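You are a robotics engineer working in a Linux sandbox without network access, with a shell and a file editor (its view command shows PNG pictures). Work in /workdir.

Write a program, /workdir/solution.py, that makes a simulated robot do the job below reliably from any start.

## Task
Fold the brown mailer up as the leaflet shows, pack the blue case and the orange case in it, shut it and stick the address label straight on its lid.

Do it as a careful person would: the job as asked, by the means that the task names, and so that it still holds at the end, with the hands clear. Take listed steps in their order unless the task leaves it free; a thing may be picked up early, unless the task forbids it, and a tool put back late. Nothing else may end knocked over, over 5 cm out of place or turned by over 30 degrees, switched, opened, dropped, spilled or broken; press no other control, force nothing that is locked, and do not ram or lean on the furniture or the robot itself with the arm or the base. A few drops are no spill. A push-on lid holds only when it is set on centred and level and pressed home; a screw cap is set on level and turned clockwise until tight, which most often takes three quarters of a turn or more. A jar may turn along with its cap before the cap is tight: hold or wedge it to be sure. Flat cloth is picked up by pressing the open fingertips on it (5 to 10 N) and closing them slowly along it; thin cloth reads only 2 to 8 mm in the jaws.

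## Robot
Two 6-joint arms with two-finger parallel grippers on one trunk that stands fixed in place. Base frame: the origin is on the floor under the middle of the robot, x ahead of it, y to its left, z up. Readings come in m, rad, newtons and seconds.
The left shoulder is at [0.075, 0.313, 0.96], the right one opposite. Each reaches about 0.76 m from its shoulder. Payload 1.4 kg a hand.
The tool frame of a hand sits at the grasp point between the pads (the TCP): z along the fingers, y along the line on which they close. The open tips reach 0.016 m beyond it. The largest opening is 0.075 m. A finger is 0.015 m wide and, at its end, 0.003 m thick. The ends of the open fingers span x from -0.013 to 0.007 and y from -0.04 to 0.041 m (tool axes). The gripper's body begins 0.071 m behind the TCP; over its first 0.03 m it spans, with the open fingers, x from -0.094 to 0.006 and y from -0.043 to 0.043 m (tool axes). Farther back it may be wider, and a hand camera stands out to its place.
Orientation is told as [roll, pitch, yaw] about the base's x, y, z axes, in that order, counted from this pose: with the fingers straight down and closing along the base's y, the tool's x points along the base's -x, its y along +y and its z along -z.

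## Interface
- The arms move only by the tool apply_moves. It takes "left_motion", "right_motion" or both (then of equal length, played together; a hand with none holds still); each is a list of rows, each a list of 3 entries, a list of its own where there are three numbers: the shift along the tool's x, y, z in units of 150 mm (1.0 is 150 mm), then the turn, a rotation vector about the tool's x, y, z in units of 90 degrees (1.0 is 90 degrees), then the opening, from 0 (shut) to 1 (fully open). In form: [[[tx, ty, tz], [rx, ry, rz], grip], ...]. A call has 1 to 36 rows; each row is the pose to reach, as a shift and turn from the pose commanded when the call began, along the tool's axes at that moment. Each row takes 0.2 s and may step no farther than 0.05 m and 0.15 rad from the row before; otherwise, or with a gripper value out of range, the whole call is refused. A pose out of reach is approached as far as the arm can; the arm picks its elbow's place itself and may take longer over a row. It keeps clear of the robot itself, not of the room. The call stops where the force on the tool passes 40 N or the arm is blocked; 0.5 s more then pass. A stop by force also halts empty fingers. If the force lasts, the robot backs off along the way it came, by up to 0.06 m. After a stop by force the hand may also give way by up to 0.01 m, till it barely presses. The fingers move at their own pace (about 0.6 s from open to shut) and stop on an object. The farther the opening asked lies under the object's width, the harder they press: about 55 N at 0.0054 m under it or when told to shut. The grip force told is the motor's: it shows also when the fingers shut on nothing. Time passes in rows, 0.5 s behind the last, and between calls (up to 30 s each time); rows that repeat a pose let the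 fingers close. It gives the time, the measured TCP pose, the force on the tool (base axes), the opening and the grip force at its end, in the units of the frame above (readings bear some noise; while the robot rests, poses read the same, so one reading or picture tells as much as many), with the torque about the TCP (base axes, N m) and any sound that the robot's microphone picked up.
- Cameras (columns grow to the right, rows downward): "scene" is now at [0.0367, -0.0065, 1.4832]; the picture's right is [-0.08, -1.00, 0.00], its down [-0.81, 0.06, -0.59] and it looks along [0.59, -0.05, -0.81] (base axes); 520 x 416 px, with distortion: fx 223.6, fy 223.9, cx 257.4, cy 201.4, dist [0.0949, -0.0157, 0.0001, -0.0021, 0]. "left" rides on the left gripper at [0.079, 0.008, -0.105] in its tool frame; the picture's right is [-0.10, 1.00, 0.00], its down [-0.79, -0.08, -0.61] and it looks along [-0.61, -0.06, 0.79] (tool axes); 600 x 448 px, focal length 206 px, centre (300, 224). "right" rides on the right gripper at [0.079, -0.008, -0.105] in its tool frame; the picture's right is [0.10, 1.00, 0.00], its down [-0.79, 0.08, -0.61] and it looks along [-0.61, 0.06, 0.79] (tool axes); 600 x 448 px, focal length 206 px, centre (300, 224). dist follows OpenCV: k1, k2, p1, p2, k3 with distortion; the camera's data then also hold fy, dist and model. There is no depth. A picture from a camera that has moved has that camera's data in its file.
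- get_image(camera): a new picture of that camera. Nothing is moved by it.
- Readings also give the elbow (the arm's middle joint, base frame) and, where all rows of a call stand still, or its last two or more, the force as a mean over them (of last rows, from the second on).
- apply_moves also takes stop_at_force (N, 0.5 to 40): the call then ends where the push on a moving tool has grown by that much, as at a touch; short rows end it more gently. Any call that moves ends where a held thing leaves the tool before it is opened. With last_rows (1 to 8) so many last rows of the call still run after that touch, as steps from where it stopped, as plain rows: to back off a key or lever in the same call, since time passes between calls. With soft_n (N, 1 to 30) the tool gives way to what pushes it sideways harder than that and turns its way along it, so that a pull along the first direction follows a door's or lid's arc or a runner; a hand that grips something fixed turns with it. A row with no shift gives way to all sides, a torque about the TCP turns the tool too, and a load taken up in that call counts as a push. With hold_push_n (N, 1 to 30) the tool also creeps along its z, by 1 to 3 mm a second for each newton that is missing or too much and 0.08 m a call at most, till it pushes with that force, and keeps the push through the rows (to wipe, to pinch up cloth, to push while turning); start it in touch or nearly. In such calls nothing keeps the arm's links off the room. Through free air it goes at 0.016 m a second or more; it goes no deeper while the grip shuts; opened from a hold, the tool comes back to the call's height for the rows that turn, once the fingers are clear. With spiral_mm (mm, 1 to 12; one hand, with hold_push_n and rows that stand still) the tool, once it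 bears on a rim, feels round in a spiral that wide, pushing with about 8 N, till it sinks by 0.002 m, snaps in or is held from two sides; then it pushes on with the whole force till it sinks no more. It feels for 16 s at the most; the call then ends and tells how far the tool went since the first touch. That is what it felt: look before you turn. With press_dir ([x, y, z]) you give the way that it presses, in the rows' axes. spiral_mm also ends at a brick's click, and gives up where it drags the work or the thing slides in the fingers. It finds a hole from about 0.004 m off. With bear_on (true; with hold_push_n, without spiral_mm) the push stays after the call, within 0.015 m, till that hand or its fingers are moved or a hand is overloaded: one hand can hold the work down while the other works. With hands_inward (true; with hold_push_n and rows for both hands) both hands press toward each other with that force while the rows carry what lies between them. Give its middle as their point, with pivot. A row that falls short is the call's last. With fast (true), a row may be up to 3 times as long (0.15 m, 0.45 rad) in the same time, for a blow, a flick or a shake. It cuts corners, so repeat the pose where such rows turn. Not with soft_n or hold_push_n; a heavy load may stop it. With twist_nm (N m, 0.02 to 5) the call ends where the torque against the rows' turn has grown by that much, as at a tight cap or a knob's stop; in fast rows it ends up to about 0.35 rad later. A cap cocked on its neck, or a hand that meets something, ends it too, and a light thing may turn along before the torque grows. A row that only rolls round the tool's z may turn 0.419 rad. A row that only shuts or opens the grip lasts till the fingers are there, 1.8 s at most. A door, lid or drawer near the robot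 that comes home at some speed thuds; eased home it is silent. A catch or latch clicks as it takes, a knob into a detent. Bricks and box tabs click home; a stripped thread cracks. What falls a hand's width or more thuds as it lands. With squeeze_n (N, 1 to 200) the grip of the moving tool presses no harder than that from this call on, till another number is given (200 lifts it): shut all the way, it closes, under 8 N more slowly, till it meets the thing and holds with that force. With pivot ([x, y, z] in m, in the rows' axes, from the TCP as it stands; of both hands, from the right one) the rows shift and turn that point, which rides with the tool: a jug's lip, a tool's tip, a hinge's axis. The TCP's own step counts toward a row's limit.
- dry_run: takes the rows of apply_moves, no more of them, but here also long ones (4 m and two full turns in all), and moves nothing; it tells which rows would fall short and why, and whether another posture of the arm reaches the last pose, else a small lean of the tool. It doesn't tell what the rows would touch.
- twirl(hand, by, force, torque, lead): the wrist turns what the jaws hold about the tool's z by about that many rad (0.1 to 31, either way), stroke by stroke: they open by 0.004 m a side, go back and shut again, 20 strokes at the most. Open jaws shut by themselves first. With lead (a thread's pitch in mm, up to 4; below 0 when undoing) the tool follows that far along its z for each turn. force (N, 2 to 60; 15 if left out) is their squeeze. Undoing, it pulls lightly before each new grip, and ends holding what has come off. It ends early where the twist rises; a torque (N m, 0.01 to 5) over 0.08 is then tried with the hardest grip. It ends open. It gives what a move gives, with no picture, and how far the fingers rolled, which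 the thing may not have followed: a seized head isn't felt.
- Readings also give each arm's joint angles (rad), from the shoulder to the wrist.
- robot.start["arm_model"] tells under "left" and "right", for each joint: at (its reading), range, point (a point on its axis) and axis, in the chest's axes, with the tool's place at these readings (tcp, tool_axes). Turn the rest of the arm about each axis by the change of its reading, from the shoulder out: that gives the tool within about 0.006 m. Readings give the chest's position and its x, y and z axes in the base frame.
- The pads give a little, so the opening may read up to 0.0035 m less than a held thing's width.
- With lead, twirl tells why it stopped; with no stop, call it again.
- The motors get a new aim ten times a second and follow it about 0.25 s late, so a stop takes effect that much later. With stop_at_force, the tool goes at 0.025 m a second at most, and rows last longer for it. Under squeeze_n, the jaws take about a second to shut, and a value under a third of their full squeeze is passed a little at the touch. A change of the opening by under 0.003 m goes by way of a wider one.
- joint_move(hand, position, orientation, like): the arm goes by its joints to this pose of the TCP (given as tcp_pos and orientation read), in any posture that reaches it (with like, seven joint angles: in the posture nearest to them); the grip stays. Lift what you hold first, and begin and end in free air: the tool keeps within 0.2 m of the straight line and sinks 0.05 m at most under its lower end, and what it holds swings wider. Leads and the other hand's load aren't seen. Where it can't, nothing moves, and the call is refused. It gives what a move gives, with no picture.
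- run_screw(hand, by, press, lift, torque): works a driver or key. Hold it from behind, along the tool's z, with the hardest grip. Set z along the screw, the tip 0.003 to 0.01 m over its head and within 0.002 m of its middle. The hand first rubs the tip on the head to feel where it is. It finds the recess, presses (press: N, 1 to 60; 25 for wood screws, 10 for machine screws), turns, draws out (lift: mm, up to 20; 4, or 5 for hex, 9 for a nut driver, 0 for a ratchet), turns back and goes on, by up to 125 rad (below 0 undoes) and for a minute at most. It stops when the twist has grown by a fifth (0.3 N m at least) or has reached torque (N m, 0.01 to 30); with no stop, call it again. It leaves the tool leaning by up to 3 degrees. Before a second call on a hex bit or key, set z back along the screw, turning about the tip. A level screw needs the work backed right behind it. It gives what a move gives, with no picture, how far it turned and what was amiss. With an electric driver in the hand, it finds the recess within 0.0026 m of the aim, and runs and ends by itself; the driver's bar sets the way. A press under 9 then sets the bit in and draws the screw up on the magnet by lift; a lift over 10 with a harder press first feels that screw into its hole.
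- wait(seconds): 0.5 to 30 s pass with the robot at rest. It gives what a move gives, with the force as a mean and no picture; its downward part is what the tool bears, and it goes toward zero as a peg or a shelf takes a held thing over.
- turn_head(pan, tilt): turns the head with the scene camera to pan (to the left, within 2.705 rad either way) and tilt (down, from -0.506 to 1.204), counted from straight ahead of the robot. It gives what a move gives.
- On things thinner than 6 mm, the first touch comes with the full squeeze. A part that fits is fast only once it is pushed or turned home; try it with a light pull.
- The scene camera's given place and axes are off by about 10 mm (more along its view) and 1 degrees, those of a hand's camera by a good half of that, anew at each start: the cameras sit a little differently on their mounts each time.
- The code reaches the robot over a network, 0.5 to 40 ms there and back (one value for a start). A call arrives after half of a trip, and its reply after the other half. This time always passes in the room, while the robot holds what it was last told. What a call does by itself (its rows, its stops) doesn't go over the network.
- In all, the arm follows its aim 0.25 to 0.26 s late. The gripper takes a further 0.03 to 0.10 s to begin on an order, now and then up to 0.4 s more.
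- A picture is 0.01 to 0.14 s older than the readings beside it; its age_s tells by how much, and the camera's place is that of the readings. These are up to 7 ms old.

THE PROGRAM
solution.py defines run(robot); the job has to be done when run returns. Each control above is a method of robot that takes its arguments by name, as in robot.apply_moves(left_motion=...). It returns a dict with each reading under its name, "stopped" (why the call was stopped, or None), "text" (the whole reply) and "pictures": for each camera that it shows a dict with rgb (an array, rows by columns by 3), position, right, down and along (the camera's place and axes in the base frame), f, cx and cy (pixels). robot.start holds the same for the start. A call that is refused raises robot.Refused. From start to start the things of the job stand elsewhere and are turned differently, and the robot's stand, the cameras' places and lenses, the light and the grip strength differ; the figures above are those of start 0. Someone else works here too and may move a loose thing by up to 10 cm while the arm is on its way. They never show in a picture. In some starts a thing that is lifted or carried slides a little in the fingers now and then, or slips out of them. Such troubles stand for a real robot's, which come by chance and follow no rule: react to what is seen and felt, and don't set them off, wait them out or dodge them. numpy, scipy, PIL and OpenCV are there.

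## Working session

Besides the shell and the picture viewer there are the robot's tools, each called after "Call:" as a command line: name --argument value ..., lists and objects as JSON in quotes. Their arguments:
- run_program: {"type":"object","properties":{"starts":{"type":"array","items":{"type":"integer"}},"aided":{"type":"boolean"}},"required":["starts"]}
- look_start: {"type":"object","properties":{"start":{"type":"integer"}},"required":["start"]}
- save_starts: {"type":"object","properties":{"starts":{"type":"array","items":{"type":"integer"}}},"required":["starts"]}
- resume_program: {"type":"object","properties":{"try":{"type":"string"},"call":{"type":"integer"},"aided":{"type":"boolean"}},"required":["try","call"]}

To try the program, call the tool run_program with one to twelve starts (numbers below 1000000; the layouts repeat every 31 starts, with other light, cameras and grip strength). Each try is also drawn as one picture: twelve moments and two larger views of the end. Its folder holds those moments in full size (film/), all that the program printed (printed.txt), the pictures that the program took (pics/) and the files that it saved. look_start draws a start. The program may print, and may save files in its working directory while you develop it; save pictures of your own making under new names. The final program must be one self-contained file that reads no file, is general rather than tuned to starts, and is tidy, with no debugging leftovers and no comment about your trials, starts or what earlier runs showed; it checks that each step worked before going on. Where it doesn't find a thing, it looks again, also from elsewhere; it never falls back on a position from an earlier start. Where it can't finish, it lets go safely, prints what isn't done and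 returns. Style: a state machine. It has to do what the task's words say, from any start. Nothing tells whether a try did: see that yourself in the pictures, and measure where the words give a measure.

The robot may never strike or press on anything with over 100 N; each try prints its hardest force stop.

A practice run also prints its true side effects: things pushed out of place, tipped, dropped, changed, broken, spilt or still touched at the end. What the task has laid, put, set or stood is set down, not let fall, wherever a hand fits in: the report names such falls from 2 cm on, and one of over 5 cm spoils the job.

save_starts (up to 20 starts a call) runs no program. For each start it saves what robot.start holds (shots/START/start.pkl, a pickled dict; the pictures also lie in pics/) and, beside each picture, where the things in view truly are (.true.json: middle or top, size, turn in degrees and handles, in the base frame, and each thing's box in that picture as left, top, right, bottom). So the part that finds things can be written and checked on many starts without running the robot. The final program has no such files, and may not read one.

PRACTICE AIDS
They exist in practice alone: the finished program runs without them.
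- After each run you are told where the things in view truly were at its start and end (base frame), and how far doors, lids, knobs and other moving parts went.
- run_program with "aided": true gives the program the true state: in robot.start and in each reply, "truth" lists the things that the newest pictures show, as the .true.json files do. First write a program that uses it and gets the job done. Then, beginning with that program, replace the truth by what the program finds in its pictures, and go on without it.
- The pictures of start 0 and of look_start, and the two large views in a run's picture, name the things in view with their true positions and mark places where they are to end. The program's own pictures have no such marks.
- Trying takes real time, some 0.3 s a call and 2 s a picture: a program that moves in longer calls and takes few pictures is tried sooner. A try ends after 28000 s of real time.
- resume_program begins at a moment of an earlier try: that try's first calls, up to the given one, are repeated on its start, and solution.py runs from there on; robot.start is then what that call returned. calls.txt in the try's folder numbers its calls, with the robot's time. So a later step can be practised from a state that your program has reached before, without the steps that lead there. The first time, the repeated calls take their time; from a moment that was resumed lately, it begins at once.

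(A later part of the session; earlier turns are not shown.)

Call:
run_program --starts '[95,96,97,98,99,100,101,102,103,104,105,106]'

```text
start 95: the program ran to its end; ended at 851 s after 442 calls; force stops 0; side effects: none; picture: runs/126_start95/film.png
truly, at the start (base frame, m): brown mailer middle [0.382, 0.059, 0.741], turned -106.0 degrees; blue case middle [0.427, 0.284, 0.748], turned 76.0 degrees; brown mailer inside top [0.385, 0.058, 0.743], turned -106.0 degrees; orange case middle [0.24, 0.157, 0.748], turned -120.0 degrees; address label middle [0.509, -0.315, 0.815], turned -77.0 degrees; brown mailer right front ear middle [0.281, -0.017, 0.741], turned to -0.0 degrees (shut 90.0, open 0.0); brown mailer right wall top middle [0.342, -0.077, 0.741], turned to -0.0 degrees (shut 90.0, open 0.0); brown mailer right inner wall middle [0.334, -0.106, 0.741], turned to -0.0 degrees (shut 90.0, open 0.0); brown mailer right outer wall middle [0.351, -0.047, 0.741], turned to -0.0 degrees (shut 90.0, open 0.0); brown mailer front wall middle [0.308, 0.081, 0.741], turned to 0.0 degrees (shut 90.0, open 0.0); brown mailer right back ear middle [0.426, -0.059, 0.741], turned to 0.0 degrees (shut 90.0, open 0.0); brown mailer left front ear middle [0.337, 0.178, 0.741], turned to -0.0 degrees (shut 90.0, open 0.0); brown mailer back wall middle [0.456, 0.038, 0.741], turned to -0.0 degrees (shut 90.0, open 0.0); brown mailer left outer wall middle [0.413, 0.166, 0.741], turned to -0.0 degrees (shut 90.0, open 0.0); brown mailer left wall top middle [0.421, 0.196, 0.741], turned to -0.0 degrees (shut 90.0, open 0.0); brown mailer left inner wall middle [0.429, 0.224, 0.741], turned to -0.0 degrees (shut 90.0, open 0.0)
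truly, at the end (base frame, m): brown mailer middle [0.462, 0.063, 0.741], turned -82.0 degrees; address label middle [0.466, 0.044, 0.796], turned -83.0 degrees; yellow lead middle [0.263, 0.462, 0.743]; green lead middle [0.347, 0.462, 0.743]; yellow plug middle [0.286, 0.588, 0.747], turned 1.0 degrees; green plug middle [0.324, 0.588, 0.747], turned 178.0 degrees; yellow plug middle [0.24, 0.588, 0.747], turned 5.0 degrees; green plug middle [0.37, 0.588, 0.747], turned 1.0 degrees; label feeder middle [0.556, -0.305, 0.777], turned -77.0 degrees; brown mailer left wall top middle [0.451, 0.142, 0.797], turned to 82.4 degrees (shut 90.0, open 0.0); brown mailer left front ear middle [0.419, 0.138, 0.77], turned to 89.8 degrees (shut 90.0, open 0.0); brown mailer left outer wall middle [0.451, 0.146, 0.769], turned to 89.5 degrees (shut 90.0, open 0.0); brown mailer left inner wall middle [0.452, 0.139, 0.771], turned to 96.8 degrees (shut 90.0, open 0.0); green knurled adaptor middle [0.41, -0.725, 0.767], turned -90.0 degrees; brown mailer lid middle [0.462, 0.063, 0.794], turned to 91.4 degrees (shut 90.0, open 0.0); brown mailer front wall middle [0.409, 0.055, 0.768], turned to 81.6 degrees (shut 90.0, open 0.0)
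truly, parts that move: brown mailer right front ear turns from 90 (shut) to 0 (open) degrees: -0 at the start, -0 to 158.1 on the way, 89.7 at the end; brown mailer right wall top turns from 90 (shut) to 0 (open) degrees: -0 at the start, -0 to 86.6 on the way, 80 at the end; brown mailer right inner wall turns from 90 (shut) to 0 (open) degrees: -0 at the start, -0 to 111.8 on the way, 99.1 at the end; brown mailer right outer wall turns from 90 (shut) to 0 (open) degrees: -0 at the start, -1.7 to 91.1 on the way, 89.6 at the end; brown mailer front wall turns from 90 (shut) to 0 (open) degrees: 0 at the start, -3 to 89.8 on the way, 81.6 at the end; brown mailer right back ear turns from 90 (shut) to 0 (open) degrees: 0 at the start, -4.6 to 157.5 on the way, 89.4 at the end; brown mailer left front ear turns from 90 (shut) to 0 (open) degrees: -0 at the start, -0.9 to 152.7 on the way, 89.8 at the end; brown mailer back wall turns from 90 (shut) to 0 (open) degrees: -0 at the start, -0 to 139.7 on the way, 91.4 at the end

start 96: the program ran to its end; ended at 860 s after 453 calls; force stops 0; side effects: none; picture: runs/126_start96/film.png
truly, at the start (base frame, m): brown mailer middle [0.417, -0.071, 0.741], turned -56.0 degrees; blue case middle [0.37, 0.2, 0.748], turned -42.0 degrees; brown mailer inside top [0.421, -0.068, 0.743], turned -56.0 degrees; orange case middle [0.567, 0.16, 0.748], turned 106.0 degrees; address label middle [0.553, -0.394, 0.815], turned -61.0 degrees; brown mailer front wall middle [0.354, -0.113, 0.741], turned to 0.0 degrees (shut 90.0, open 0.0); yellow lead middle [0.363, 0.412, 0.743]; brown mailer right front ear middle [0.411, -0.197, 0.741], turned to -0.0 degrees (shut 90.0, open 0.0); brown mailer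 left front ear middle [0.298, -0.028, 0.741], turned to -0.0 degrees (shut 90.0, open 0.0); yellow plug middle [0.34, 0.538, 0.747], turned 5.0 degrees; yellow plug middle [0.386, 0.538, 0.747], turned 1.0 degrees; brown mailer right outer wall middle [0.479, -0.163, 0.741], turned to -0.0 degrees (shut 90.0, open 0.0); brown mailer left outer wall middle [0.356, 0.022, 0.741], turned to -0.0 degrees (shut 90.0, open 0.0); green plug middle [0.424, 0.538, 0.747], turned 177.0 degrees; green lead middle [0.447, 0.412, 0.743]; brown mailer right wall top middle [0.496, -0.189, 0.741], turned to -0.0 degrees (shut 90.0, open 0.0)
truly, at the end (base frame, m): brown mailer middle [0.469, 0.058, 0.741], turned -84.0 degrees; address label middle [0.471, 0.041, 0.796], turned -84.0 degrees; yellow lead middle [0.363, 0.412, 0.743]; yellow plug middle [0.34, 0.538, 0.747], turned 5.0 degrees; yellow plug middle [0.386, 0.538, 0.747], turned 1.0 degrees; green lead middle [0.447, 0.412, 0.743]; green plug middle [0.424, 0.538, 0.747], turned 177.0 degrees; green plug middle [0.47, 0.538, 0.747], turned 1.0 degrees; label feeder middle [0.595, -0.371, 0.777], turned -61.0 degrees; brown mailer left wall top middle [0.46, 0.138, 0.797], turned to 85.9 degrees (shut 90.0, open 0.0); brown mailer left front ear middle [0.428, 0.134, 0.77], turned to 89.8 degrees (shut 90.0, open 0.0); brown mailer left outer wall middle [0.459, 0.142, 0.769], turned to 89.5 degrees (shut 90.0, open 0.0); brown mailer left inner wall middle [0.46, 0.134, 0.77], turned to 93.3 degrees (shut 90.0, open 0.0); brown mailer lid middle [0.469, 0.059, 0.794], turned to 91.4 degrees (shut 90.0, open 0.0); brown mailer front wall middle [0.416, 0.053, 0.768], turned to 82.0 degrees (shut 90.0, open 0.0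)
truly, parts that move: brown mailer front wall turns from 90 (shut) to 0 (open) degrees: 0 at the start, -5.7 to 85.4 on the way, 82 at the end; brown mailer right front ear turns from 90 (shut) to 0 (open) degrees: -0 at the start, -0 to 152.5 on the way, 89.4 at the end; brown mailer left front ear turns from 90 (shut) to 0 (open) degrees: -0 at the start, -1.2 to 153 on the way, 89.8 at the end; brown mailer right outer wall turns from 90 (shut) to 0 (open) degrees: -0 at the start, -1.9 to 91.1 on the way, 89.6 at the end; brown mailer left outer wall turns from 90 (shut) to 0 (open) degrees: -0 at the start, -0 to 90.5 on the way, 89.5 at the end; brown mailer right wall top turns from 90 (shut) to 0 (open) degrees: -0 at the start, -0.1 to 88.2 on the way, 79 at the end; brown mailer right inner wall turns from 90 (shut) to 0 (open) degrees: -0 at the start, -0 to 107.1 on the way, 100.1 at the end; brown mailer left back ear turns from 90 (shut) to 0 (open) degrees: 0 at the start, -6.5 to 157.2 on the way, 89.4 at the end

start 97: the program ran to its end; ended at 911 s after 497 calls; force stops 0; side effects: none; picture: runs/126_start97/film.png
truly, at the start (base frame, m): brown mailer middle [0.353, 0.104, 0.741], turned -111.0 degrees; blue case middle [0.312, 0.351, 0.748], turned -69.0 degrees; brown mailer inside top [0.356, 0.102, 0.743], turned -111.0 degrees; orange case middle [0.541, 0.278, 0.748], turned -74.0 degrees; address label middle [0.407, -0.263, 0.815], turned -56.0 degrees; brown mailer left front ear middle [0.318, 0.225, 0.741], turned to -0.0 degrees (shut 90.0, open 0.0); brown mailer right inner wall middle [0.291, -0.057, 0.741], turned to -0.0 degrees (shut 90.0, open 0.0); brown mailer right wall top middle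 [0.302, -0.029, 0.741], turned to -0.0 degrees (shut 90.0, open 0.0); brown mailer right outer wall middle [0.313, 0.0, 0.741], turned to -0.0 degrees (shut 90.0, open 0.0); brown mailer right front ear middle [0.246, 0.036, 0.741], turned to -0.0 degrees (shut 90.0, open 0.0); brown mailer left outer wall middle [0.392, 0.207, 0.741], turned to -0.0 degrees (shut 90.0, open 0.0); brown mailer left wall top middle [0.403, 0.236, 0.741], turned to -0.0 degrees (shut 90.0, open 0.0); brown mailer left inner wall middle [0.414, 0.264, 0.741], turned to -0.0 degrees (shut 90.0, open 0.0); brown mailer front wall middle [0.281, 0.131, 0.741], turned to 0.0 degrees (shut 90.0, open 0.0); brown mailer right back ear middle [0.387, -0.018, 0.741], turned to 0.0 degrees (shut 90.0, open 0.0); brown mailer left back ear middle [0.459, 0.171, 0.741], turned to 0.0 degrees (shut 90.0, open 0.0)
truly, at the end (base frame, m): address label middle [0.441, 0.071, 0.796], turned -88.0 degrees; yellow lead middle [0.313, 0.562, 0.743]; green lead middle [0.397, 0.562, 0.743]; label feeder middle [0.446, -0.236, 0.777], turned -56.0 degrees; brown mailer left wall top middle [0.436, 0.169, 0.797], turned to 80.2 degrees (shut 90.0, open 0.0); green knurled adaptor middle [0.46, -0.625, 0.767], turned -90.0 degrees; brown mailer left front ear middle [0.403, 0.168, 0.77], turned to 89.8 degrees (shut 90.0, open 0.0); brown mailer left outer wall middle [0.435, 0.172, 0.769], turned to 89.6 degrees (shut 90.0, open 0.0); brown mailer left inner wall middle [0.436, 0.165, 0.771], turned to 98.9 degrees (shut 90.0, open 0.0); yellow plug middle [0.29, 0.688, 0.747], turned 5.0 degrees; yellow plug middle [0.336, 0.688, 0.747], turned 1.0 degrees; green plug middle [0.374, 0.688, 0.747],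 turned 178.0 degrees; green plug middle [0.42, 0.688, 0.747], turned 1.0 degrees; brown mailer lid middle [0.439, 0.089, 0.794], turned to 91.4 degrees (shut 90.0, open 0.0); brown mailer front wall middle [0.385, 0.087, 0.768], turned to 81.4 degrees (shut 90.0, open 0.0); brown mailer tuck flap middle [0.392, 0.087, 0.768], turned to 87.9 degrees (shut 90.0, open 0.0)
truly, parts that move: brown mailer left front ear turns from 90 (shut) to 0 (open) degrees: -0 at the start, -0.9 to 154.5 on the way, 89.8 at the end; brown mailer right inner wall turns from 90 (shut) to 0 (open) degrees: -0 at the start, -0 to 111.4 on the way, 99.5 at the end; brown mailer right wall top turns from 90 (shut) to 0 (open) degrees: -0 at the start, -0 to 84.9 on the way, 79.6 at the end; brown mailer right outer wall turns from 90 (shut) to 0 (open) degrees: -0 at the start, -1.7 to 91.2 on the way, 89.6 at the end; brown mailer right front ear turns from 90 (shut) to 0 (open) degrees: -0 at the start, -0 to 157.6 on the way, 89.8 at the end; brown mailer left outer wall turns from 90 (shut) to 0 (open) degrees: -0 at the start, -0 to 90.5 on the way, 89.6 at the end; brown mailer left wall top turns from 90 (shut) to 0 (open) degrees: -0 at the start, -1.2 to 92.8 on the way, 80.2 at the end; brown mailer left inner wall turns from 90 (shut) to 0 (open) degrees: -0 at the start, -1.6 to 109.8 on the way, 98.9 at the end

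start 98: the program ran to its end; ended at 1671 s after 812 calls; force stops 1, the hardest at 40 N; side effects: none; picture: runs/126_start98/film.png
truly, at the start (base frame, m): brown mailer middle [0.488, -0.024, 0.741], turned 100.0 degrees; blue case middle [0.442, 0.272, 0.748], turned -165.0 degrees; brown mailer inside top [0.484, -0.025, 0.743], turned 100.0 degrees; orange case middle [0.355, 0.271, 0.748], turned 4.0 degrees; address label middle [0.5, -0.318, 0.815], turned -70.0 degrees; brown mailer left lid wing middle [0.354, -0.141, 0.741], turned to 0.0 degrees (shut 90.0, open 0.0); brown mailer tuck flap middle [0.268, -0.063, 0.741], turned to -0.0 degrees (shut 90.0, open 0.0); brown mailer lid middle [0.338, -0.051, 0.741], turned to -0.0 degrees (shut 90.0, open 0.0); brown mailer left back ear middle [0.432, -0.137, 0.741], turned to 0.0 degrees (shut 90.0, open 0.0); brown mailer back wall middle [0.412, -0.038, 0.741], turned to -0.0 degrees (shut 90.0, open 0.0); brown mailer right lid wing middle [0.322, 0.04, 0.741], turned to 0.0 degrees (shut 90.0, open 0.0); brown mailer right back ear middle [0.396, 0.063, 0.741], turned to 0.0 degrees (shut 90.0, open 0.0); brown mailer left outer wall middle [0.508, -0.133, 0.741], turned to -0.0 degrees (shut 90.0, open 0.0); brown mailer right inner wall middle [0.458, 0.145, 0.741], turned to -0.0 degrees (shut 90.0, open 0.0); brown mailer left wall top middle [0.513, -0.164, 0.741], turned to -0.0 degrees (shut 90.0, open 0.0); brown mailer right wall top middle [0.463, 0.116, 0.741], turned to -0.0 degrees (shut 90.0, open 0.0)
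truly, at the end (base frame, m): brown mailer middle [0.509, 0.077, 0.741], turned -74.0 degrees; blue case middle [0.517, 0.055, 0.751], turned 106.0 degrees; brown mailer inside top [0.513, 0.078, 0.743], turned -74.0 degrees; orange case middle [0.502, 0.111, 0.751], turned -75.0 degrees; address label middle [0.5, -0.318, 0.815], turned -70.0 degrees; yellow lead middle [0.313, 0.512, 0.743]; green lead middle [0.397, 0.512, 0.743]; yellow plug middle [0.29, 0.638, 0.747], turned 5.0 degrees; yellow plug middle [0.336, 0.638, 0.747], turned 1.0 degrees; green plug middle [0.374, 0.638, 0.747], turned 177.0 degrees; green plug middle [0.42, 0.638, 0.747], turned 1.0 degrees; label feeder middle [0.546, -0.302, 0.777], turned -70.0 degrees; brown mailer left wall top middle [0.486, 0.154, 0.797], turned to 75.5 degrees (shut 90.0, open 0.0); brown mailer left lid wing middle [0.5, 0.146, 0.819], turned to 99.7 degrees (shut 90.0, open 0.0); green knurled adaptor middle [0.46, -0.675, 0.767], turned -90.0 degrees; brown mailer left front ear middle [0.455, 0.145, 0.771], turned to 89.4 degrees (shut 90.0, open 0.0)
truly, parts that move: brown mailer left lid wing turns from 90 (shut) to 0 (open) degrees: 0 at the start, -0.1 to 172 on the way, 99.7 at the end; brown mailer tuck flap turns from 90 (shut) to 0 (open) degrees: -0 at the start, -29.4 to 65.8 on the way, -3.6 at the end; brown mailer lid turns from 90 (shut) to 0 (open) degrees: -0 at the start, -6 to 101.4 on the way, 50.4 at the end; brown mailer left back ear turns from 90 (shut) to 0 (open) degrees: 0 at the start, -4.9 to 157.4 on the way, 89.4 at the end; brown mailer back wall turns from 90 (shut) to 0 (open) degrees: -0 at the start, -0.1 to 140.5 on the way, 81.4 at the end; brown mailer right lid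 wing turns from 90 (shut) to 0 (open) degrees: 0 at the start, 0 to 172 on the way, 99 at the end; brown mailer right back ear turns from 90 (shut) to 0 (open) degrees: 0 at the start, -5.7 to 155 on the way, 89.4 at the end; brown mailer left outer wall turns from 90 (shut) to 0 (open) degrees: -0 at the start, -0.1 to 90.5 on the way, 89.6 at the end
Stopped, as the lid doesn't stay shut. Not done: lid, label.

start 99: the program ran to its end; ended at 825 s after 444 calls; force stops 0; side effects: none; picture: runs/126_start99/film.png
truly, at the start (base frame, m): brown mailer middle [0.394, 0.131, 0.741], turned -153.0 degrees; blue case middle [0.527, 0.323, 0.748], turned -1.0 degrees; brown mailer inside top [0.396, 0.128, 0.743], turned -153.0 degrees; orange case middle [0.42, 0.329, 0.748], turned -82.0 degrees; address label middle [0.481, -0.253, 0.815], turned -62.0 degrees; brown mailer right back ear middle [0.339, 0.017, 0.741], turned to 0.0 degrees (shut 90.0, open 0.0); brown mailer front wall middle [0.359, 0.199, 0.741], turned to 0.0 degrees (shut 90.0, open 0.0); brown mailer right inner wall middle [0.242, 0.052, 0.741], turned to -0.0 degrees (shut 90.0, open 0.0); brown mailer right wall top middle [0.268, 0.066, 0.741], turned to -0.0 degrees (shut 90.0, open 0.0); brown mailer right lid wing middle [0.383, -0.047, 0.741], turned to 0.0 degrees (shut 90.0, open 0.0); brown mailer left front ear middle [0.45, 0.245, 0.741], turned to -0.0 degrees (shut 90.0, open 0.0); brown mailer right outer wall middle [0.296, 0.08, 0.741], turned to -0.0 degrees (shut 90.0, open 0.0); brown mailer right front ear middle [0.27, 0.151, 0.741], turned to -0.0 degrees (shut 90.0, open 0.0); brown mailer left outer wall middle [0.493, 0.182,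 0.741], turned to -0.0 degrees (shut 90.0, open 0.0); brown mailer back wall middle [0.43, 0.063, 0.741], turned to -0.0 degrees (shut 90.0, open 0.0); brown mailer lid middle [0.465, -0.004, 0.741], turned to -0.0 degrees (shut 90.0, open 0.0)
truly, at the end (base frame, m): brown mailer middle [0.429, 0.088, 0.741], turned -90.0 degrees; address label middle [0.431, 0.068, 0.796], turned -91.0 degrees; yellow lead middle [0.263, 0.562, 0.743]; green lead middle [0.347, 0.562, 0.743]; green knurled adaptor middle [0.41, -0.625, 0.767], turned -90.0 degrees; brown mailer left wall top middle [0.428, 0.168, 0.797], turned to 80.9 degrees (shut 90.0, open 0.0); brown mailer left front ear middle [0.396, 0.168, 0.77], turned to 89.8 degrees (shut 90.0, open 0.0); brown mailer left outer wall middle [0.428, 0.172, 0.769], turned to 89.5 degrees (shut 90.0, open 0.0); yellow plug middle [0.286, 0.688, 0.747], turned 1.0 degrees; green plug middle [0.324, 0.688, 0.747], turned 178.0 degrees; brown mailer left inner wall middle [0.428, 0.164, 0.771], turned to 98.3 degrees (shut 90.0, open 0.0); label feeder middle [0.524, -0.231, 0.777], turned -62.0 degrees; green plug middle [0.37, 0.688, 0.747], turned 1.0 degrees; yellow knurled adaptor middle [0.53, -0.625, 0.767], turned -90.0 degrees; fittings board middle [0.5, -0.655, 0.748], turned -90.0 degrees; brown mailer lid middle [0.429, 0.088, 0.794], turned to 91.4 degrees (shut 90.0, open 0.0)
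truly, parts that move: brown mailer right back ear turns from 90 (shut) to 0 (open) degrees: 0 at the start, -4.4 to 154 on the way, 89.3 at the end; brown mailer front wall turns from 90 (shut) to 0 (open) degrees: 0 at the start, -2 to 86.9 on the way, 81.4 at the end; brown mailer right inner wall turns from 90 (shut) to 0 (open) degrees: -0 at the start, -0 to 108.5 on the way, 99.8 at the end; brown mailer right wall top turns from 90 (shut) to 0 (open) degrees: -0 at the start, -0 to 86.3 on the way, 79.3 at the end; brown mailer right lid wing turns from 90 (shut) to 0 (open) degrees: 0 at the start, -0.1 to 172 on the way, 100.1 at the end; brown mailer left front ear turns from 90 (shut) to 0 (open) degrees: -0 at the start, -1.2 to 156.8 on the way, 89.8 at the end; brown mailer right outer wall turns from 90 (shut) to 0 (open) degrees: -0 at the start, -1.7 to 91.5 on the way, 89.6 at the end; brown mailer right front ear turns from 90 (shut) to 0 (open) degrees: -0 at the start, -0 to 157.4 on the way, 89.8 at the end

start 100: the program ran to its end; ended at 817 s after 431 calls; force stops 1, the hardest at 40 N; side effects: none; picture: runs/126_start100/film.png
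truly, at the start (base frame, m): brown mailer middle [0.357, 0.062, 0.741], turned -103.0 degrees; blue case middle [0.523, 0.387, 0.748], turned 136.0 degrees; brown mailer inside top [0.361, 0.061, 0.743], turned -103.0 degrees; orange case middle [0.364, 0.343, 0.748], turned -129.0 degrees; address label middle [0.464, -0.254, 0.815], turned -99.0 degrees; brown mailer right front ear middle [0.26, -0.019, 0.741], turned to -0.0 degrees (shut 90.0, open 0.0); brown mailer right outer wall middle [0.332, -0.046, 0.741], turned to -0.0 degrees (shut 90.0, open 0.0); brown mailer right wall top middle [0.324, -0.076, 0.741], turned to -0.0 degrees (shut 90.0, open 0.0); brown mailer right inner wall middle [0.318, -0.105, 0.741], turned to -0.0 degrees (shut 90.0, open 0.0); brown mailer front wall middle [0.282, 0.079, 0.741], turned to 0.0 degrees (shut 90.0, open 0.0); brown mailer right back ear middle [0.407, -0.054, 0.741], turned to 0.0 degrees (shut 90.0, open 0.0); brown mailer left front ear middle [0.307, 0.178, 0.741], turned to -0.0 degrees (shut 90.0, open 0.0); brown mailer back wall middle [0.432, 0.044, 0.741], turned to -0.0 degrees (shut 90.0, open 0.0); brown mailer left inner wall middle [0.396, 0.229, 0.741], turned to -0.0 degrees (shut 90.0, open 0.0); brown mailer left wall top middle [0.39, 0.2, 0.741], turned to -0.0 degrees (shut 90.0, open 0.0); brown mailer left outer wall middle [0.382, 0.17, 0.741], turned to -0.0 degrees (shut 90.0, open 0.0)
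truly, at the end (base frame, m): brown mailer middle [0.442, 0.063, 0.741], turned -82.0 degrees; address label middle [0.446, 0.046, 0.796], turned -82.0 degrees; yellow lead middle [0.313, 0.562, 0.743]; green lead middle [0.397, 0.562, 0.743]; label feeder middle [0.511, -0.261, 0.777], turned -99.0 degrees; green knurled adaptor middle [0.46, -0.625, 0.767], turned -90.0 degrees; yellow plug middle [0.29, 0.688, 0.747], turned 5.0 degrees; yellow plug middle [0.336, 0.688, 0.747], turned 1.0 degrees; brown mailer left wall top middle [0.431, 0.143, 0.797], turned to 82.9 degrees (shut 90.0, open 0.0); green plug middle [0.374, 0.688, 0.747], turned 178.0 degrees; brown mailer left front ear middle [0.399, 0.138, 0.77], turned to 89.8 degrees (shut 90.0, open 0.0); brown mailer left outer wall middle [0.431, 0.146, 0.769], turned to 89.5 degrees (shut 90.0, open 0.0); green plug middle [0.42, 0.688, 0.747], turned 1.0 degrees; brown mailer left inner wall middle [0.432, 0.139, 0.771], turned to 96.3 degrees (shut 90.0, open 0.0); yellow knurled adaptor middle [0.58, -0.625, 0.767], turned -90.0 degrees; fittings board middle [0.55, -0.655, 0.748], turned -90.0 degrees
truly, parts that move: brown mailer right front ear turns from 90 (shut) to 0 (open) degrees: -0 at the start, -0 to 157.1 on the way, 89.4 at the end; brown mailer right outer wall turns from 90 (shut) to 0 (open) degrees: -0 at the start, -1.8 to 91.2 on the way, 89.6 at the end; brown mailer right wall top turns from 90 (shut) to 0 (open) degrees: -0 at the start, -0 to 87.2 on the way, 78.3 at the end; brown mailer right inner wall turns from 90 (shut) to 0 (open) degrees: -0 at the start, -0 to 111.2 on the way, 100.8 at the end; brown mailer front wall turns from 90 (shut) to 0 (open) degrees: 0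 at the start, -3.9 to 88.1 on the way, 81.6 at the end; brown mailer right back ear turns from 90 (shut) to 0 (open) degrees: 0 at the start, -5.2 to 158.3 on the way, 89.4 at the end; brown mailer left front ear turns from 90 (shut) to 0 (open) degrees: -0 at the start, -0.9 to 158 on the way, 89.8 at the end; brown mailer back wall turns from 90 (shut) to 0 (open) degrees: -0 at the start, -0 to 140 on the way, 91.4 at the end

start 101: the program ran to its end; ended at 866 s after 461 calls; force stops 0; side effects: none; picture: runs/126_start101/film.png
truly, at the start (base frame, m): brown mailer middle [0.374, 0.108, 0.741], turned -141.0 degrees; blue case middle [0.391, 0.335, 0.748], turned -32.0 degrees; brown mailer inside top [0.376, 0.105, 0.743], turned -141.0 degrees; orange case middle [0.56, 0.272, 0.748], turned -86.0 degrees; address label middle [0.348, -0.263, 0.815], turned -53.0 degrees; brown mailer right inner wall middle [0.24, 0.0, 0.741], turned to -0.0 degrees (shut 90.0, open 0.0); brown mailer right wall top middle [0.264, 0.019, 0.741], turned to -0.0 degrees (shut 90.0, open 0.0); brown mailer right back ear middle [0.343, -0.014, 0.741], turned to 0.0 degrees (shut 90.0, open 0.0); brown mailer right outer wall middle [0.288, 0.038, 0.741], turned to -0.0 degrees (shut 90.0, open 0.0); brown mailer right lid wing middle [0.399, -0.068, 0.741], turned to 0.0 degrees (shut 90.0, open 0.0); brown mailer right front ear middle [0.248, 0.103, 0.741], turned to -0.0 degrees (shut 90.0, open 0.0); brown mailer front wall middle [0.326, 0.168, 0.741], turned to 0.0 degrees (shut 90.0, open 0.0); brown mailer back wall middle [0.422, 0.048, 0.741], turned to -0.0 degrees (shut 90.0, open 0.0); brown mailer left front ear middle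 [0.405, 0.231, 0.741], turned to -0.0 degrees (shut 90.0, open 0.0); label feeder middle [0.386, -0.234, 0.777], turned -53.0 degrees; brown mailer lid middle [0.47, -0.01, 0.741], turned to -0.0 degrees (shut 90.0, open 0.0)
truly, at the end (base frame, m): brown mailer middle [0.441, 0.056, 0.741], turned -75.0 degrees; address label middle [0.446, 0.037, 0.796], turned -74.0 degrees; yellow lead middle [0.313, 0.562, 0.743]; green lead middle [0.397, 0.562, 0.743]; label feeder middle [0.386, -0.234, 0.777], turned -53.0 degrees; green knurled adaptor middle [0.46, -0.625, 0.767], turned -90.0 degrees; brown mailer left wall top middle [0.42, 0.133, 0.797], turned to 82.9 degrees (shut 90.0, open 0.0); yellow plug middle [0.29, 0.688, 0.747], turned 5.0 degrees; yellow plug middle [0.336, 0.688, 0.747], turned 1.0 degrees; green plug middle [0.374, 0.688, 0.747], turned 177.0 degrees; brown mailer left outer wall middle [0.419, 0.136, 0.769], turned to 89.5 degrees (shut 90.0, open 0.0); brown mailer left front ear middle [0.389, 0.124, 0.77], turned to 89.8 degrees (shut 90.0, open 0.0); brown mailer left inner wall middle [0.421, 0.129, 0.771], turned to 96.3 degrees (shut 90.0, open 0.0); green plug middle [0.42, 0.688, 0.747], turned 1.0 degrees; yellow knurled adaptor middle [0.58, -0.625, 0.767], turned -90.0 degrees; fittings board middle [0.55, -0.655, 0.748], turned -90.0 degrees
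truly, parts that move: brown mailer right inner wall turns from 90 (shut) to 0 (open) degrees: -0 at the start, -0 to 110.7 on the way, 98.5 at the end; brown mailer right wall top turns from 90 (shut) to 0 (open) degrees: -0 at the start, -0 to 85.6 on the way, 80.6 at the end; brown mailer right back ear turns from 90 (shut) to 0 (open) degrees: 0 at the start, -5 to 155.5 on the way, 89.4 at the end; brown mailer right outer wall turns from 90 (shut) to 0 (open) degrees: -0 at the start, -1.5 to 91.1 on the way, 89.5 at the end; brown mailer right lid wing turns from 90 (shut) to 0 (open) degrees: 0 at the start, 0 to 172 on the way, 100.7 at the end; brown mailer right front ear turns from 90 (shut) to 0 (open) degrees: -0 at the start, -0 to 153 on the way, 89.7 at the end; brown mailer front wall turns from 90 (shut) to 0 (open) degrees: 0 at the start, -3.1 to 86.6 on the way, 81.7 at the end; brown mailer back wall turns from 90 (shut) to 0 (open) degrees: -0 at the start, -0 to 139.8 on the way, 91.4 at the end

start 102: the program ran to its end; ended at 890 s after 472 calls; force stops 0; side effects: none; picture: runs/126_start102/film.png
truly, at the start (base frame, m): brown mailer middle [0.457, 0.099, 0.741], turned 145.0 degrees; blue case middle [0.371, 0.362, 0.748], turned 110.0 degrees; brown mailer inside top [0.455, 0.095, 0.743], turned 145.0 degrees; orange case middle [0.615, 0.362, 0.748], turned -58.0 degrees; address label middle [0.435, -0.241, 0.815], turned -66.0 degrees; brown mailer right inner wall middle [0.317, 0.197, 0.741], turned to -0.0 degrees (shut 90.0, open 0.0); brown mailer tuck flap middle [0.328, -0.085, 0.741], turned to -0.0 degrees (shut 90.0, open 0.0); brown mailer right lid wing middle [0.294, 0.026, 0.741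], turned to 0.0 degrees (shut 90.0, open 0.0); brown mailer right wall top middle [0.341, 0.18, 0.741], turned to -0.0 degrees (shut 90.0, open 0.0); brown mailer lid middle [0.37, -0.026, 0.741], turned to -0.0 degrees (shut 90.0, open 0.0); brown mailer right outer wall middle [0.366, 0.162, 0.741], turned to -0.0 degrees (shut 90.0, open 0.0); brown mailer right front ear middle [0.418, 0.219, 0.741], turned to -0.0 degrees (shut 90.0, open 0.0); brown mailer right back ear middle [0.331, 0.095, 0.741], turned to 0.0 degrees (shut 90.0, open 0.0); brown mailer back wall middle [0.413, 0.035, 0.741], turned to -0.0 degrees (shut 90.0, open 0.0); brown mailer left lid wing middle [0.445, -0.079, 0.741], turned to 0.0 degrees (shut 90.0, open 0.0); brown mailer front wall middle [0.501, 0.161, 0.741], turned to 0.0 degrees (shut 90.0, open 0.0)
truly, at the end (base frame, m): brown mailer middle [0.466, 0.089, 0.741], turned -84.0 degrees; address label middle [0.471, 0.072, 0.796], turned -85.0 degrees; yellow lead middle [0.313, 0.562, 0.743]; green lead middle [0.397, 0.562, 0.743]; green knurled adaptor middle [0.46, -0.625, 0.767], turned -90.0 degrees; label feeder middle [0.479, -0.222, 0.777], turned -66.0 degrees; brown mailer left wall top middle [0.458, 0.169, 0.797], turned to 83.4 degrees (shut 90.0, open 0.0); brown mailer left front ear middle [0.426, 0.165, 0.77], turned to 89.8 degrees (shut 90.0, open 0.0); yellow plug middle [0.29, 0.688, 0.747], turned 5.0 degrees; yellow plug middle [0.336, 0.688, 0.747], turned 1.0 degrees; green plug middle [0.374, 0.688, 0.747], turned 178.0 degrees; brown mailer left outer wall middle [0.458, 0.172, 0.769], turned to 89.5 degrees (shut 90.0, open 0.0); brown mailer left inner wall middle [0.458, 0.165, 0.771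], turned to 95.8 degrees (shut 90.0, open 0.0); green plug middle [0.42, 0.688, 0.747], turned 1.0 degrees; brown mailer front wall middle [0.413, 0.084, 0.768], turned to 81.8 degrees (shut 90.0, open 0.0); brown mailer lid middle [0.467, 0.089, 0.794], turned to 91.4 degrees (shut 90.0, open 0.0)
truly, parts that move: brown mailer right inner wall turns from 90 (shut) to 0 (open) degrees: -0 at the start, -0 to 111.2 on the way, 98.9 at the end; brown mailer tuck flap turns from 90 (shut) to 0 (open) degrees: -0 at the start, -0 to 115.9 on the way, 87.9 at the end; brown mailer right lid wing turns from 90 (shut) to 0 (open) degrees: 0 at the start, -0.1 to 172 on the way, 99.9 at the end; brown mailer right wall top turns from 90 (shut) to 0 (open) degrees: -0 at the start, -0 to 86.5 on the way, 80.2 at the end; brown mailer lid turns from 90 (shut) to 0 (open) degrees: -0 at the start, -1.7 to 91.4 on the way, 91.4 at the end; brown mailer right outer wall turns from 90 (shut) to 0 (open) degrees: -0 at the start, -1.5 to 91.2 on the way, 89.6 at the end; brown mailer right front ear turns from 90 (shut) to 0 (open) degrees: -0 at the start, -0.5 to 158 on the way, 89.7 at the end; brown mailer right back ear turns from 90 (shut) to 0 (open) degrees: 0 at the start, -5.1 to 154.6 on the way, 89.4 at the end

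start 103: the program ran to its end; ended at 886 s after 461 calls; force stops 0; side effects: none; picture: runs/126_start103/film.png
truly, at the start (base frame, m): brown mailer middle [0.409, 0.022, 0.741], turned 121.0 degrees; blue case middle [0.261, 0.353, 0.748], turned 8.0 degrees; brown mailer inside top [0.405, 0.02, 0.743], turned 121.0 degrees; orange case middle [0.492, 0.355, 0.748], turned 94.0 degrees; address label middle [0.358, -0.253, 0.815], turned -71.0 degrees; brown mailer lid middle [0.278, -0.057, 0.741], turned to -0.0 degrees (shut 90.0, open 0.0); brown mailer tuck flap middle [0.217, -0.093, 0.741], turned to -0.0 degrees (shut 90.0, open 0.0); brown mailer back wall middle [0.343, -0.018, 0.741], turned to -0.0 degrees (shut 90.0, open 0.0); brown mailer right lid wing middle [0.231, 0.022, 0.741], turned to 0.0 degrees (shut 90.0, open 0.0); brown mailer left lid wing middle [0.325, -0.135, 0.741], turned to 0.0 degrees (shut 90.0, open 0.0); brown mailer right inner wall middle [0.321, 0.169, 0.741], turned to -0.0 degrees (shut 90.0, open 0.0); brown mailer right back ear middle [0.292, 0.07, 0.741], turned to 0.0 degrees (shut 90.0, open 0.0); brown mailer left back ear middle [0.396, -0.104, 0.741], turned to 0.0 degrees (shut 90.0, open 0.0); brown mailer right wall top middle [0.336, 0.144, 0.741], turned to -0.0 degrees (shut 90.0, open 0.0); brown mailer right outer wall middle [0.352, 0.117, 0.741], turned to -0.0 degrees (shut 90.0, open 0.0); brown mailer right front ear middle [0.422, 0.148, 0.741], turned to -0.0 degrees (shut 90.0, open 0.0)
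truly, at the end (base frame, m): brown mailer middle [0.48, 0.063, 0.741], turned -81.0 degrees; address label middle [0.482, 0.045, 0.796], turned -82.0 degrees; green lead middle [0.347, 0.562, 0.743]; yellow lead middle [0.263, 0.562, 0.743]; label feeder middle [0.404, -0.238, 0.777], turned -71.0 degrees; green knurled adaptor middle [0.41, -0.625, 0.767], turned -90.0 degrees; yellow plug middle [0.286, 0.688, 0.747], turned 1.0 degrees; green plug middle [0.324, 0.688, 0.747], turned 177.0 degrees; green plug middle [0.37, 0.688, 0.747], turned 1.0 degrees; brown mailer left wall top middle [0.468, 0.143, 0.797], turned to 80.9 degrees (shut 90.0, open 0.0); brown mailer left front ear middle [0.436, 0.138, 0.77], turned to 89.8 degrees (shut 90.0, open 0.0); yellow knurled adaptor middle [0.53, -0.625, 0.767], turned -90.0 degrees; brown mailer left outer wall middle [0.468, 0.146, 0.769], turned to 89.5 degrees (shut 90.0, open 0.0); brown mailer left inner wall middle [0.469, 0.139, 0.771], turned to 98.2 degrees (shut 90.0, open 0.0); fittings board middle [0.5, -0.655, 0.748], turned -90.0 degrees; brown mailer lid middle [0.481, 0.063, 0.794], turned to 91.4 degrees (shut 90.0, open 0.0)
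truly, parts that move: brown mailer lid turns from 90 (shut) to 0 (open) degrees: -0 at the start, -3.2 to 91.4 on the way, 91.4 at the end; brown mailer tuck flap turns from 90 (shut) to 0 (open) degrees: -0 at the start, -0 to 116.9 on the way, 87.9 at the end; brown mailer back wall turns from 90 (shut) to 0 (open) degrees: -0 at the start, -0 to 139.8 on the way, 91.4 at the end; brown mailer right lid wing turns from 90 (shut) to 0 (open) degrees: 0 at the start, -0.1 to 172 on the way, 100.3 at the end; brown mailer left lid wing turns from 90 (shut) to 0 (open) degrees: 0 at the start, 0 to 172 on the way, 100 at the end; brown mailer right inner wall turns from 90 (shut) to 0 (open) degrees: -0 at the start, -0 to 111.6 on the way, 99.7 at the end; brown mailer right back ear turns from 90 (shut) to 0 (open) degrees: 0 at the start, -4.7 to 152.2 on the way, 89.4 at the end; brown mailer left back ear turns from 90 (shut) to 0 (open) degrees: 0 at the start, -5.2 to 156.2 on the way, 89.4 at the end

start 104: the program ran to its end; ended at 913 s after 484 calls; force stops 0; side effects: pp label is still touched; picture: runs/126_start104/film.png
truly, at the start (base frame, m): brown mailer middle [0.414, 0.058, 0.741], turned 37.0 degrees; blue case middle [0.458, 0.371, 0.748], turned -168.0 degrees; brown mailer inside top [0.412, 0.062, 0.743], turned 37.0 degrees; orange case middle [0.652, 0.268, 0.748], turned 16.0 degrees; address label middle [0.445, -0.245, 0.815], turned -93.0 degrees; brown mailer left inner wall middle [0.276, -0.045, 0.741], turned to -0.0 degrees (shut 90.0, open 0.0); brown mailer left wall top middle [0.3, -0.027, 0.741], turned to -0.0 degrees (shut 90.0, open 0.0); brown mailer left outer wall middle [0.325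, -0.008, 0.741], turned to -0.0 degrees (shut 90.0, open 0.0); brown mailer left back ear middle [0.288, 0.058, 0.741], turned to 0.0 degrees (shut 90.0, open 0.0); brown mailer left front ear middle [0.378, -0.063, 0.741], turned to -0.0 degrees (shut 90.0, open 0.0); brown mailer left lid wing middle [0.249, 0.125, 0.741], turned to 0.0 degrees (shut 90.0, open 0.0); brown mailer back wall middle [0.368, 0.12, 0.741], turned to -0.0 degrees (shut 90.0, open 0.0); brown mailer lid middle [0.322, 0.18, 0.741], turned to -0.0 degrees (shut 90.0, open 0.0); brown mailer tuck flap middle [0.28, 0.238, 0.741], turned to -0.0 degrees (shut 90.0, open 0.0); brown mailer front wall middle [0.46, -0.003, 0.741], turned to 0.0 degrees (shut 90.0, open 0.0); brown mailer right lid wing middle [0.396, 0.236, 0.741], turned to 0.0 degrees (shut 90.0, open 0.0)
truly, at the end (base frame, m): brown mailer inside top [0.474, 0.064, 0.743], turned -82.0 degrees; address label middle [0.292, -0.383, 0.964], turned -179.0 degrees; yellow lead middle [0.363, 0.562, 0.743]; green lead middle [0.447, 0.562, 0.743]; label feeder middle [0.493, -0.248, 0.777], turned -93.0 degrees; yellow plug middle [0.34, 0.688, 0.747], turned 5.0 degrees; green knurled adaptor middle [0.51, -0.625, 0.767], turned -90.0 degrees; yellow plug middle [0.386, 0.688, 0.747], turned 1.0 degrees; brown mailer left wall top middle [0.459, 0.143, 0.797], turned to 80.4 degrees (shut 90.0, open 0.0); green plug middle [0.424, 0.688, 0.747], turned 177.0 degrees; brown mailer left outer wall middle [0.459, 0.146, 0.769], turned to 89.6 degrees (shut 90.0, open 0.0); brown mailer left inner wall middle [0.46, 0.139, 0.771], turned to 98.7 degrees (shut 90.0, open 0.0); green plug middle [0.47, 0.688, 0.747], turned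 1.0 degrees; brown mailer lid middle [0.47, 0.063, 0.794], turned to 91.4 degrees (shut 90.0, open 0.0); brown mailer front wall middle [0.417, 0.056, 0.768], turned to 81.6 degrees (shut 90.0, open 0.0); brown mailer tuck flap middle [0.424, 0.057, 0.768], turned to 87.9 degrees (shut 90.0, open 0.0)
truly, parts that move: brown mailer left inner wall turns from 90 (shut) to 0 (open) degrees: -0 at the start, -3.1 to 110.1 on the way, 98.7 at the end; brown mailer left wall top turns from 90 (shut) to 0 (open) degrees: -0 at the start, -2.5 to 89.2 on the way, 80.4 at the end; brown mailer left outer wall turns from 90 (shut) to 0 (open) degrees: -0 at the start, -0 to 90.5 on the way, 89.6 at the end; brown mailer left back ear turns from 90 (shut) to 0 (open) degrees: 0 at the start, -5.1 to 159.4 on the way, 89.4 at the end; brown mailer left front ear turns from 90 (shut) to 0 (open) degrees: -0 at the start, -0.7 to 153.1 on the way, 89.8 at the end; brown mailer left lid wing turns from 90 (shut) to 0 (open) degrees: 0 at the start, -0.1 to 172 on the way, 100.5 at the end; brown mailer back wall turns from 90 (shut) to 0 (open) degrees: -0 at the start, -0.1 to 139.8 on the way, 91.4 at the end; brown mailer lid turns from 90 (shut) to 0 (open) degrees: -0 at the start, -2.8 to 91.4 on the way, 91.4 at the end
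Stopped, as the right hand doesn't hold the label. Not done: label.

start 105: the program ran to its end; ended at 856 s after 461 calls; force stops 0; side effects: none; picture: runs/126_start105/film.png
truly, at the start (base frame, m): brown mailer middle [0.38, 0.001, 0.741], turned -118.0 degrees; blue case middle [0.309, 0.281, 0.748], turned 117.0 degrees; brown mailer inside top [0.383, -0.001, 0.743], turned -118.0 degrees; orange case middle [0.427, 0.333, 0.748], turned 79.0 degrees; address label middle [0.48, -0.281, 0.815], turned -79.0 degrees; brown mailer left front ear middle [0.36, 0.126, 0.741], turned to -0.0 degrees (shut 90.0, open 0.0); brown mailer left inner wall middle [0.46, 0.153, 0.741], turned to -0.0 degrees (shut 90.0, open 0.0); brown mailer left wall top middle [0.446, 0.126, 0.741], turned to -0.0 degrees (shut 90.0, open 0.0); brown mailer left outer wall middle [0.431, 0.099, 0.741], turned to -0.0 degrees (shut 90.0, open 0.0); brown mailer front wall middle [0.312, 0.037, 0.741], turned to 0.0 degrees (shut 90.0, open 0.0); brown mailer left back ear middle [0.494, 0.055, 0.741], turned to 0.0 degrees (shut 90.0, open 0.0); green knurled adaptor middle [0.46, -0.675, 0.767], turned -90.0 degrees; label feeder middle [0.527, -0.272, 0.777], turned -79.0 degrees; brown mailer back wall middle [0.448, -0.035, 0.741], turned to -0.0 degrees (shut 90.0, open 0.0); brown mailer left lid wing middle [0.557, 0.011, 0.741], turned to 0.0 degrees (shut 90.0, open 0.0); brown mailer right front ear middle [0.265, -0.053, 0.741], turned to -0.0 degrees (shut 90.0, open 0.0)
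truly, at the end (base frame, m): brown mailer middle [0.458, 0.065, 0.741], turned -84.0 degrees; address label middle [0.459, 0.049, 0.796], turned -81.0 degrees; yellow lead middle [0.313, 0.512, 0.743]; green lead middle [0.397, 0.512, 0.743]; yellow plug middle [0.29, 0.638, 0.747], turned 5.0 degrees; yellow plug middle [0.336, 0.638, 0.747], turned 1.0 degrees; green plug middle [0.374, 0.638, 0.747], turned 177.0 degrees; label feeder middle [0.527, -0.272, 0.777], turned -79.0 degrees; green plug middle [0.42, 0.638, 0.747], turned 1.0 degrees; brown mailer left wall top middle [0.449, 0.145, 0.797], turned to 81.3 degrees (shut 90.0, open 0.0); green knurled adaptor middle [0.46, -0.675, 0.767], turned -90.0 degrees; brown mailer left front ear middle [0.417, 0.141, 0.77], turned to 89.8 degrees (shut 90.0, open 0.0); brown mailer left outer wall middle [0.449, 0.148, 0.769], turned to 89.5 degrees (shut 90.0, open 0.0); brown mailer left inner wall middle [0.45, 0.141, 0.771], turned to 97.9 degrees (shut 90.0, open 0.0); brown mailer lid middle [0.458, 0.065, 0.794], turned to 91.4 degrees (shut 90.0, open 0.0); yellow knurled adaptor middle [0.58, -0.675, 0.767], turned -90.0 degrees
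truly, parts that move: brown mailer left front ear turns from 90 (shut) to 0 (open) degrees: -0 at the start, -1 to 151.2 on the way, 89.8 at the end; brown mailer left inner wall turns from 90 (shut) to 0 (open) degrees: -0 at the start, -1.8 to 110.6 on the way, 97.9 at the end; brown mailer left wall top turns from 90 (shut) to 0 (open) degrees: -0 at the start, -1.5 to 90.8 on the way, 81.3 at the end; brown mailer left outer wall turns from 90 (shut) to 0 (open) degrees: -0 at the start, -0 to 90.5 on the way, 89.5 at the end; brown mailer front wall turns from 90 (shut) to 0 (open) degrees: 0 at the start, -3.3 to 89.3 on the way, 81.6 at the end; brown mailer left back ear turns from 90 (shut) to 0 (open) degrees: 0 at the start, -5.2 to 155.7 on the way, 89.4 at the end; brown mailer back wall turns from 90 (shut) to 0 (open) degrees: -0 at the start, -0 to 139.8 on the way, 91.4 at the end; brown mailer left lid wing turns from 90 (shut) to 0 (open) degrees: 0 at the start, 0 to 172 on the way, 99.4 at the end

start 106: the program ran to its end; ended at 842 s after 445 calls; force stops 0; side effects: none; picture: runs/126_start106/film.png
truly, at the start (base frame, m): brown mailer middle [0.431, -0.007, 0.741], turned -88.0 degrees; blue case middle [0.578, 0.268, 0.748], turned 11.0 degrees; brown mailer inside top [0.435, -0.006, 0.743], turned -88.0 degrees; orange case middle [0.593, 0.175, 0.748], turned 90.0 degrees; address label middle [0.512, -0.339, 0.815], turned -79.0 degrees; brown mailer right front ear middle [0.359, -0.11, 0.741], turned to -0.0 degrees (shut 90.0, open 0.0); brown mailer left front ear middle [0.352, 0.092, 0.741], turned to -0.0 degrees (shut 90.0, open 0.0); brown mailer front wall middle [0.354, -0.009, 0.741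], turned to 0.0 degrees (shut 90.0, open 0.0); brown mailer right outer wall middle [0.434, -0.118, 0.741], turned to -0.0 degrees (shut 90.0, open 0.0); brown mailer right wall top middle [0.435, -0.148, 0.741], turned to -0.0 degrees (shut 90.0, open 0.0); brown mailer left wall top middle [0.427, 0.135, 0.741], turned to -0.0 degrees (shut 90.0, open 0.0); brown mailer left outer wall middle [0.428, 0.104, 0.741], turned to -0.0 degrees (shut 90.0, open 0.0); brown mailer left inner wall middle [0.426, 0.165, 0.741], turned to -0.0 degrees (shut 90.0, open 0.0); brown mailer right inner wall middle [0.436, -0.178, 0.741], turned to -0.0 degrees (shut 90.0, open 0.0); brown mailer right back ear middle [0.51, -0.106, 0.741], turned to 0.0 degrees (shut 90.0, open 0.0); brown mailer left back ear middle [0.503, 0.097, 0.741], turned to 0.0 degrees (shut 90.0, open 0.0)
truly, at the end (base frame, m): brown mailer middle [0.457, 0.087, 0.741], turned -82.0 degrees; address label middle [0.462, 0.069, 0.796], turned -82.0 degrees; yellow lead middle [0.363, 0.462, 0.743]; green lead middle [0.447, 0.462, 0.743]; yellow plug middle [0.34, 0.588, 0.747], turned 5.0 degrees; yellow plug middle [0.386, 0.588, 0.747], turned 1.0 degrees; green plug middle [0.424, 0.588, 0.747], turned 177.0 degrees; green plug middle [0.47, 0.588, 0.747], turned 1.0 degrees; label feeder middle [0.559, -0.33, 0.777], turned -79.0 degrees; brown mailer left wall top middle [0.446, 0.167, 0.797], turned to 80.2 degrees (shut 90.0, open 0.0); brown mailer left front ear middle [0.414, 0.162, 0.77], turned to 89.8 degrees (shut 90.0, open 0.0); brown mailer left outer wall middle [0.446, 0.17, 0.769], turned to 89.6 degrees (shut 90.0, open 0.0); brown mailer left inner wall middle [0.447, 0.163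, 0.771], turned to 98.9 degrees (shut 90.0, open 0.0); brown mailer lid middle [0.457, 0.087, 0.794], turned to 91.4 degrees (shut 90.0, open 0.0); brown mailer front wall middle [0.404, 0.08, 0.768], turned to 81.4 degrees (shut 90.0, open 0.0); brown mailer tuck flap middle [0.411, 0.081, 0.768], turned to 87.9 degrees (shut 90.0, open 0.0)
truly, parts that move: brown mailer right front ear turns from 90 (shut) to 0 (open) degrees: -0 at the start, -0 to 155.3 on the way, 89.8 at the end; brown mailer left front ear turns from 90 (shut) to 0 (open) degrees: -0 at the start, -0.8 to 155.1 on the way, 89.8 at the end; brown mailer front wall turns from 90 (shut) to 0 (open) degrees: 0 at the start, -2.9 to 86.4 on the way, 81.4 at the end; brown mailer right outer wall turns from 90 (shut) to 0 (open) degrees: -0 at the start, -1.7 to 91.1 on the way, 89.6 at the end; brown mailer right wall top turns from 90 (shut) to 0 (open) degrees: -0 at the start, -0.1 to 84.3 on the way, 79.7 at the end; brown mailer left wall top turns from 90 (shut) to 0 (open) degrees: -0 at the start, -2.1 to 89.8 on the way, 80.2 at the end; brown mailer left outer wall turns from 90 (shut) to 0 (open) degrees: -0 at the start, -0 to 90.5 on the way, 89.6 at the end; brown mailer left inner wall turns from 90 (shut) to 0 (open) degrees: -0 at the start, -2.6 to 110.1 on the way, 98.9 at the end
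```

```bash
cd /workdir; ls runs/126_start104/pics/*.png | tail -22 | xargs -n1 basename | tr '\n' ' '; echo; tail -45 runs/126_start104/calls.txt | cut -c1-110; python3 - <<'E'
import cv2,glob,numpy as np
fs=sorted(glob.glob('/workdir/runs/126_start104/pics/*_left.png'))[-4:]+sorted(glob.glob('/workdir/runs/126_start104/pics/*_right.png'))[-1:]+sorted(glob.glob('/workdir/runs/126_start104/pics/*_scene.png'))[-1:]
ims=[cv2.resize(cv2.imread(f),(600,448)) for f in fs]
for i,f in zip(ims,fs): cv2.putText(i,f.split('/')[-1],(3,14),0,.5,(0,255,0),1)
cv2.imwrite('/workdir/my/a.png',np.vstack([np.hstack(ims[:3]),np.hstack(ims[3:])]))
E
```

```text
396_scene.png 398_scene.png 403_scene.png 422_scene.png 424_scene.png 439_scene.png 441_scene.png 466_scene.png 468_left.png 470_scene.png 472_right.png 477_scene.png 480_left.png 486_scene.png 487_scene.png 490_left.png 496_scene.png 497_scene.png 500_left.png 506_scene.png 507_scene.png 510_left.png 
440 801.6 s get_image
441 807.4 s apply_moves
442 807.4 s get_image
443 809.4 s apply_moves
444 810.4 s apply_moves
445 812.3 s apply_moves
446 816.3 s apply_moves
447 816.3 s get_image
448 819.5 s apply_moves
449 824.5 s apply_moves
450 824.6 s get_image
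451 826.5 s apply_moves
452 831.4 s apply_moves
453 832.1 s apply_moves
454 833.0 s apply_moves
455 837.7 s apply_moves
456 837.7 s get_image
457 837.8 s get_image
458 842.9 s apply_moves
459 848.0 s apply_moves
460 848.0 s get_image
461 850.0 s apply_moves
462 854.8 s apply_moves
463 855.6 s apply_moves
464 856.5 s apply_moves
465 861.2 s apply_moves
466 861.2 s get_image
467 861.3 s get_image
468 866.3 s apply_moves
469 871.3 s apply_moves
470 871.4 s get_image
471 873.3 s apply_moves
472 878.2 s apply_moves
473 878.9 s apply_moves
474 879.9 s apply_moves
475 884.5 s apply_moves
476 884.6 s get_image
477 884.7 s get_image
478 889.6 s apply_moves
479 895.0 s apply_moves
480 895.0 s get_image
481 896.9 s apply_moves
482 901.8 s apply_moves
483 908.3 s apply_moves
484 913.1 s apply_moves
```

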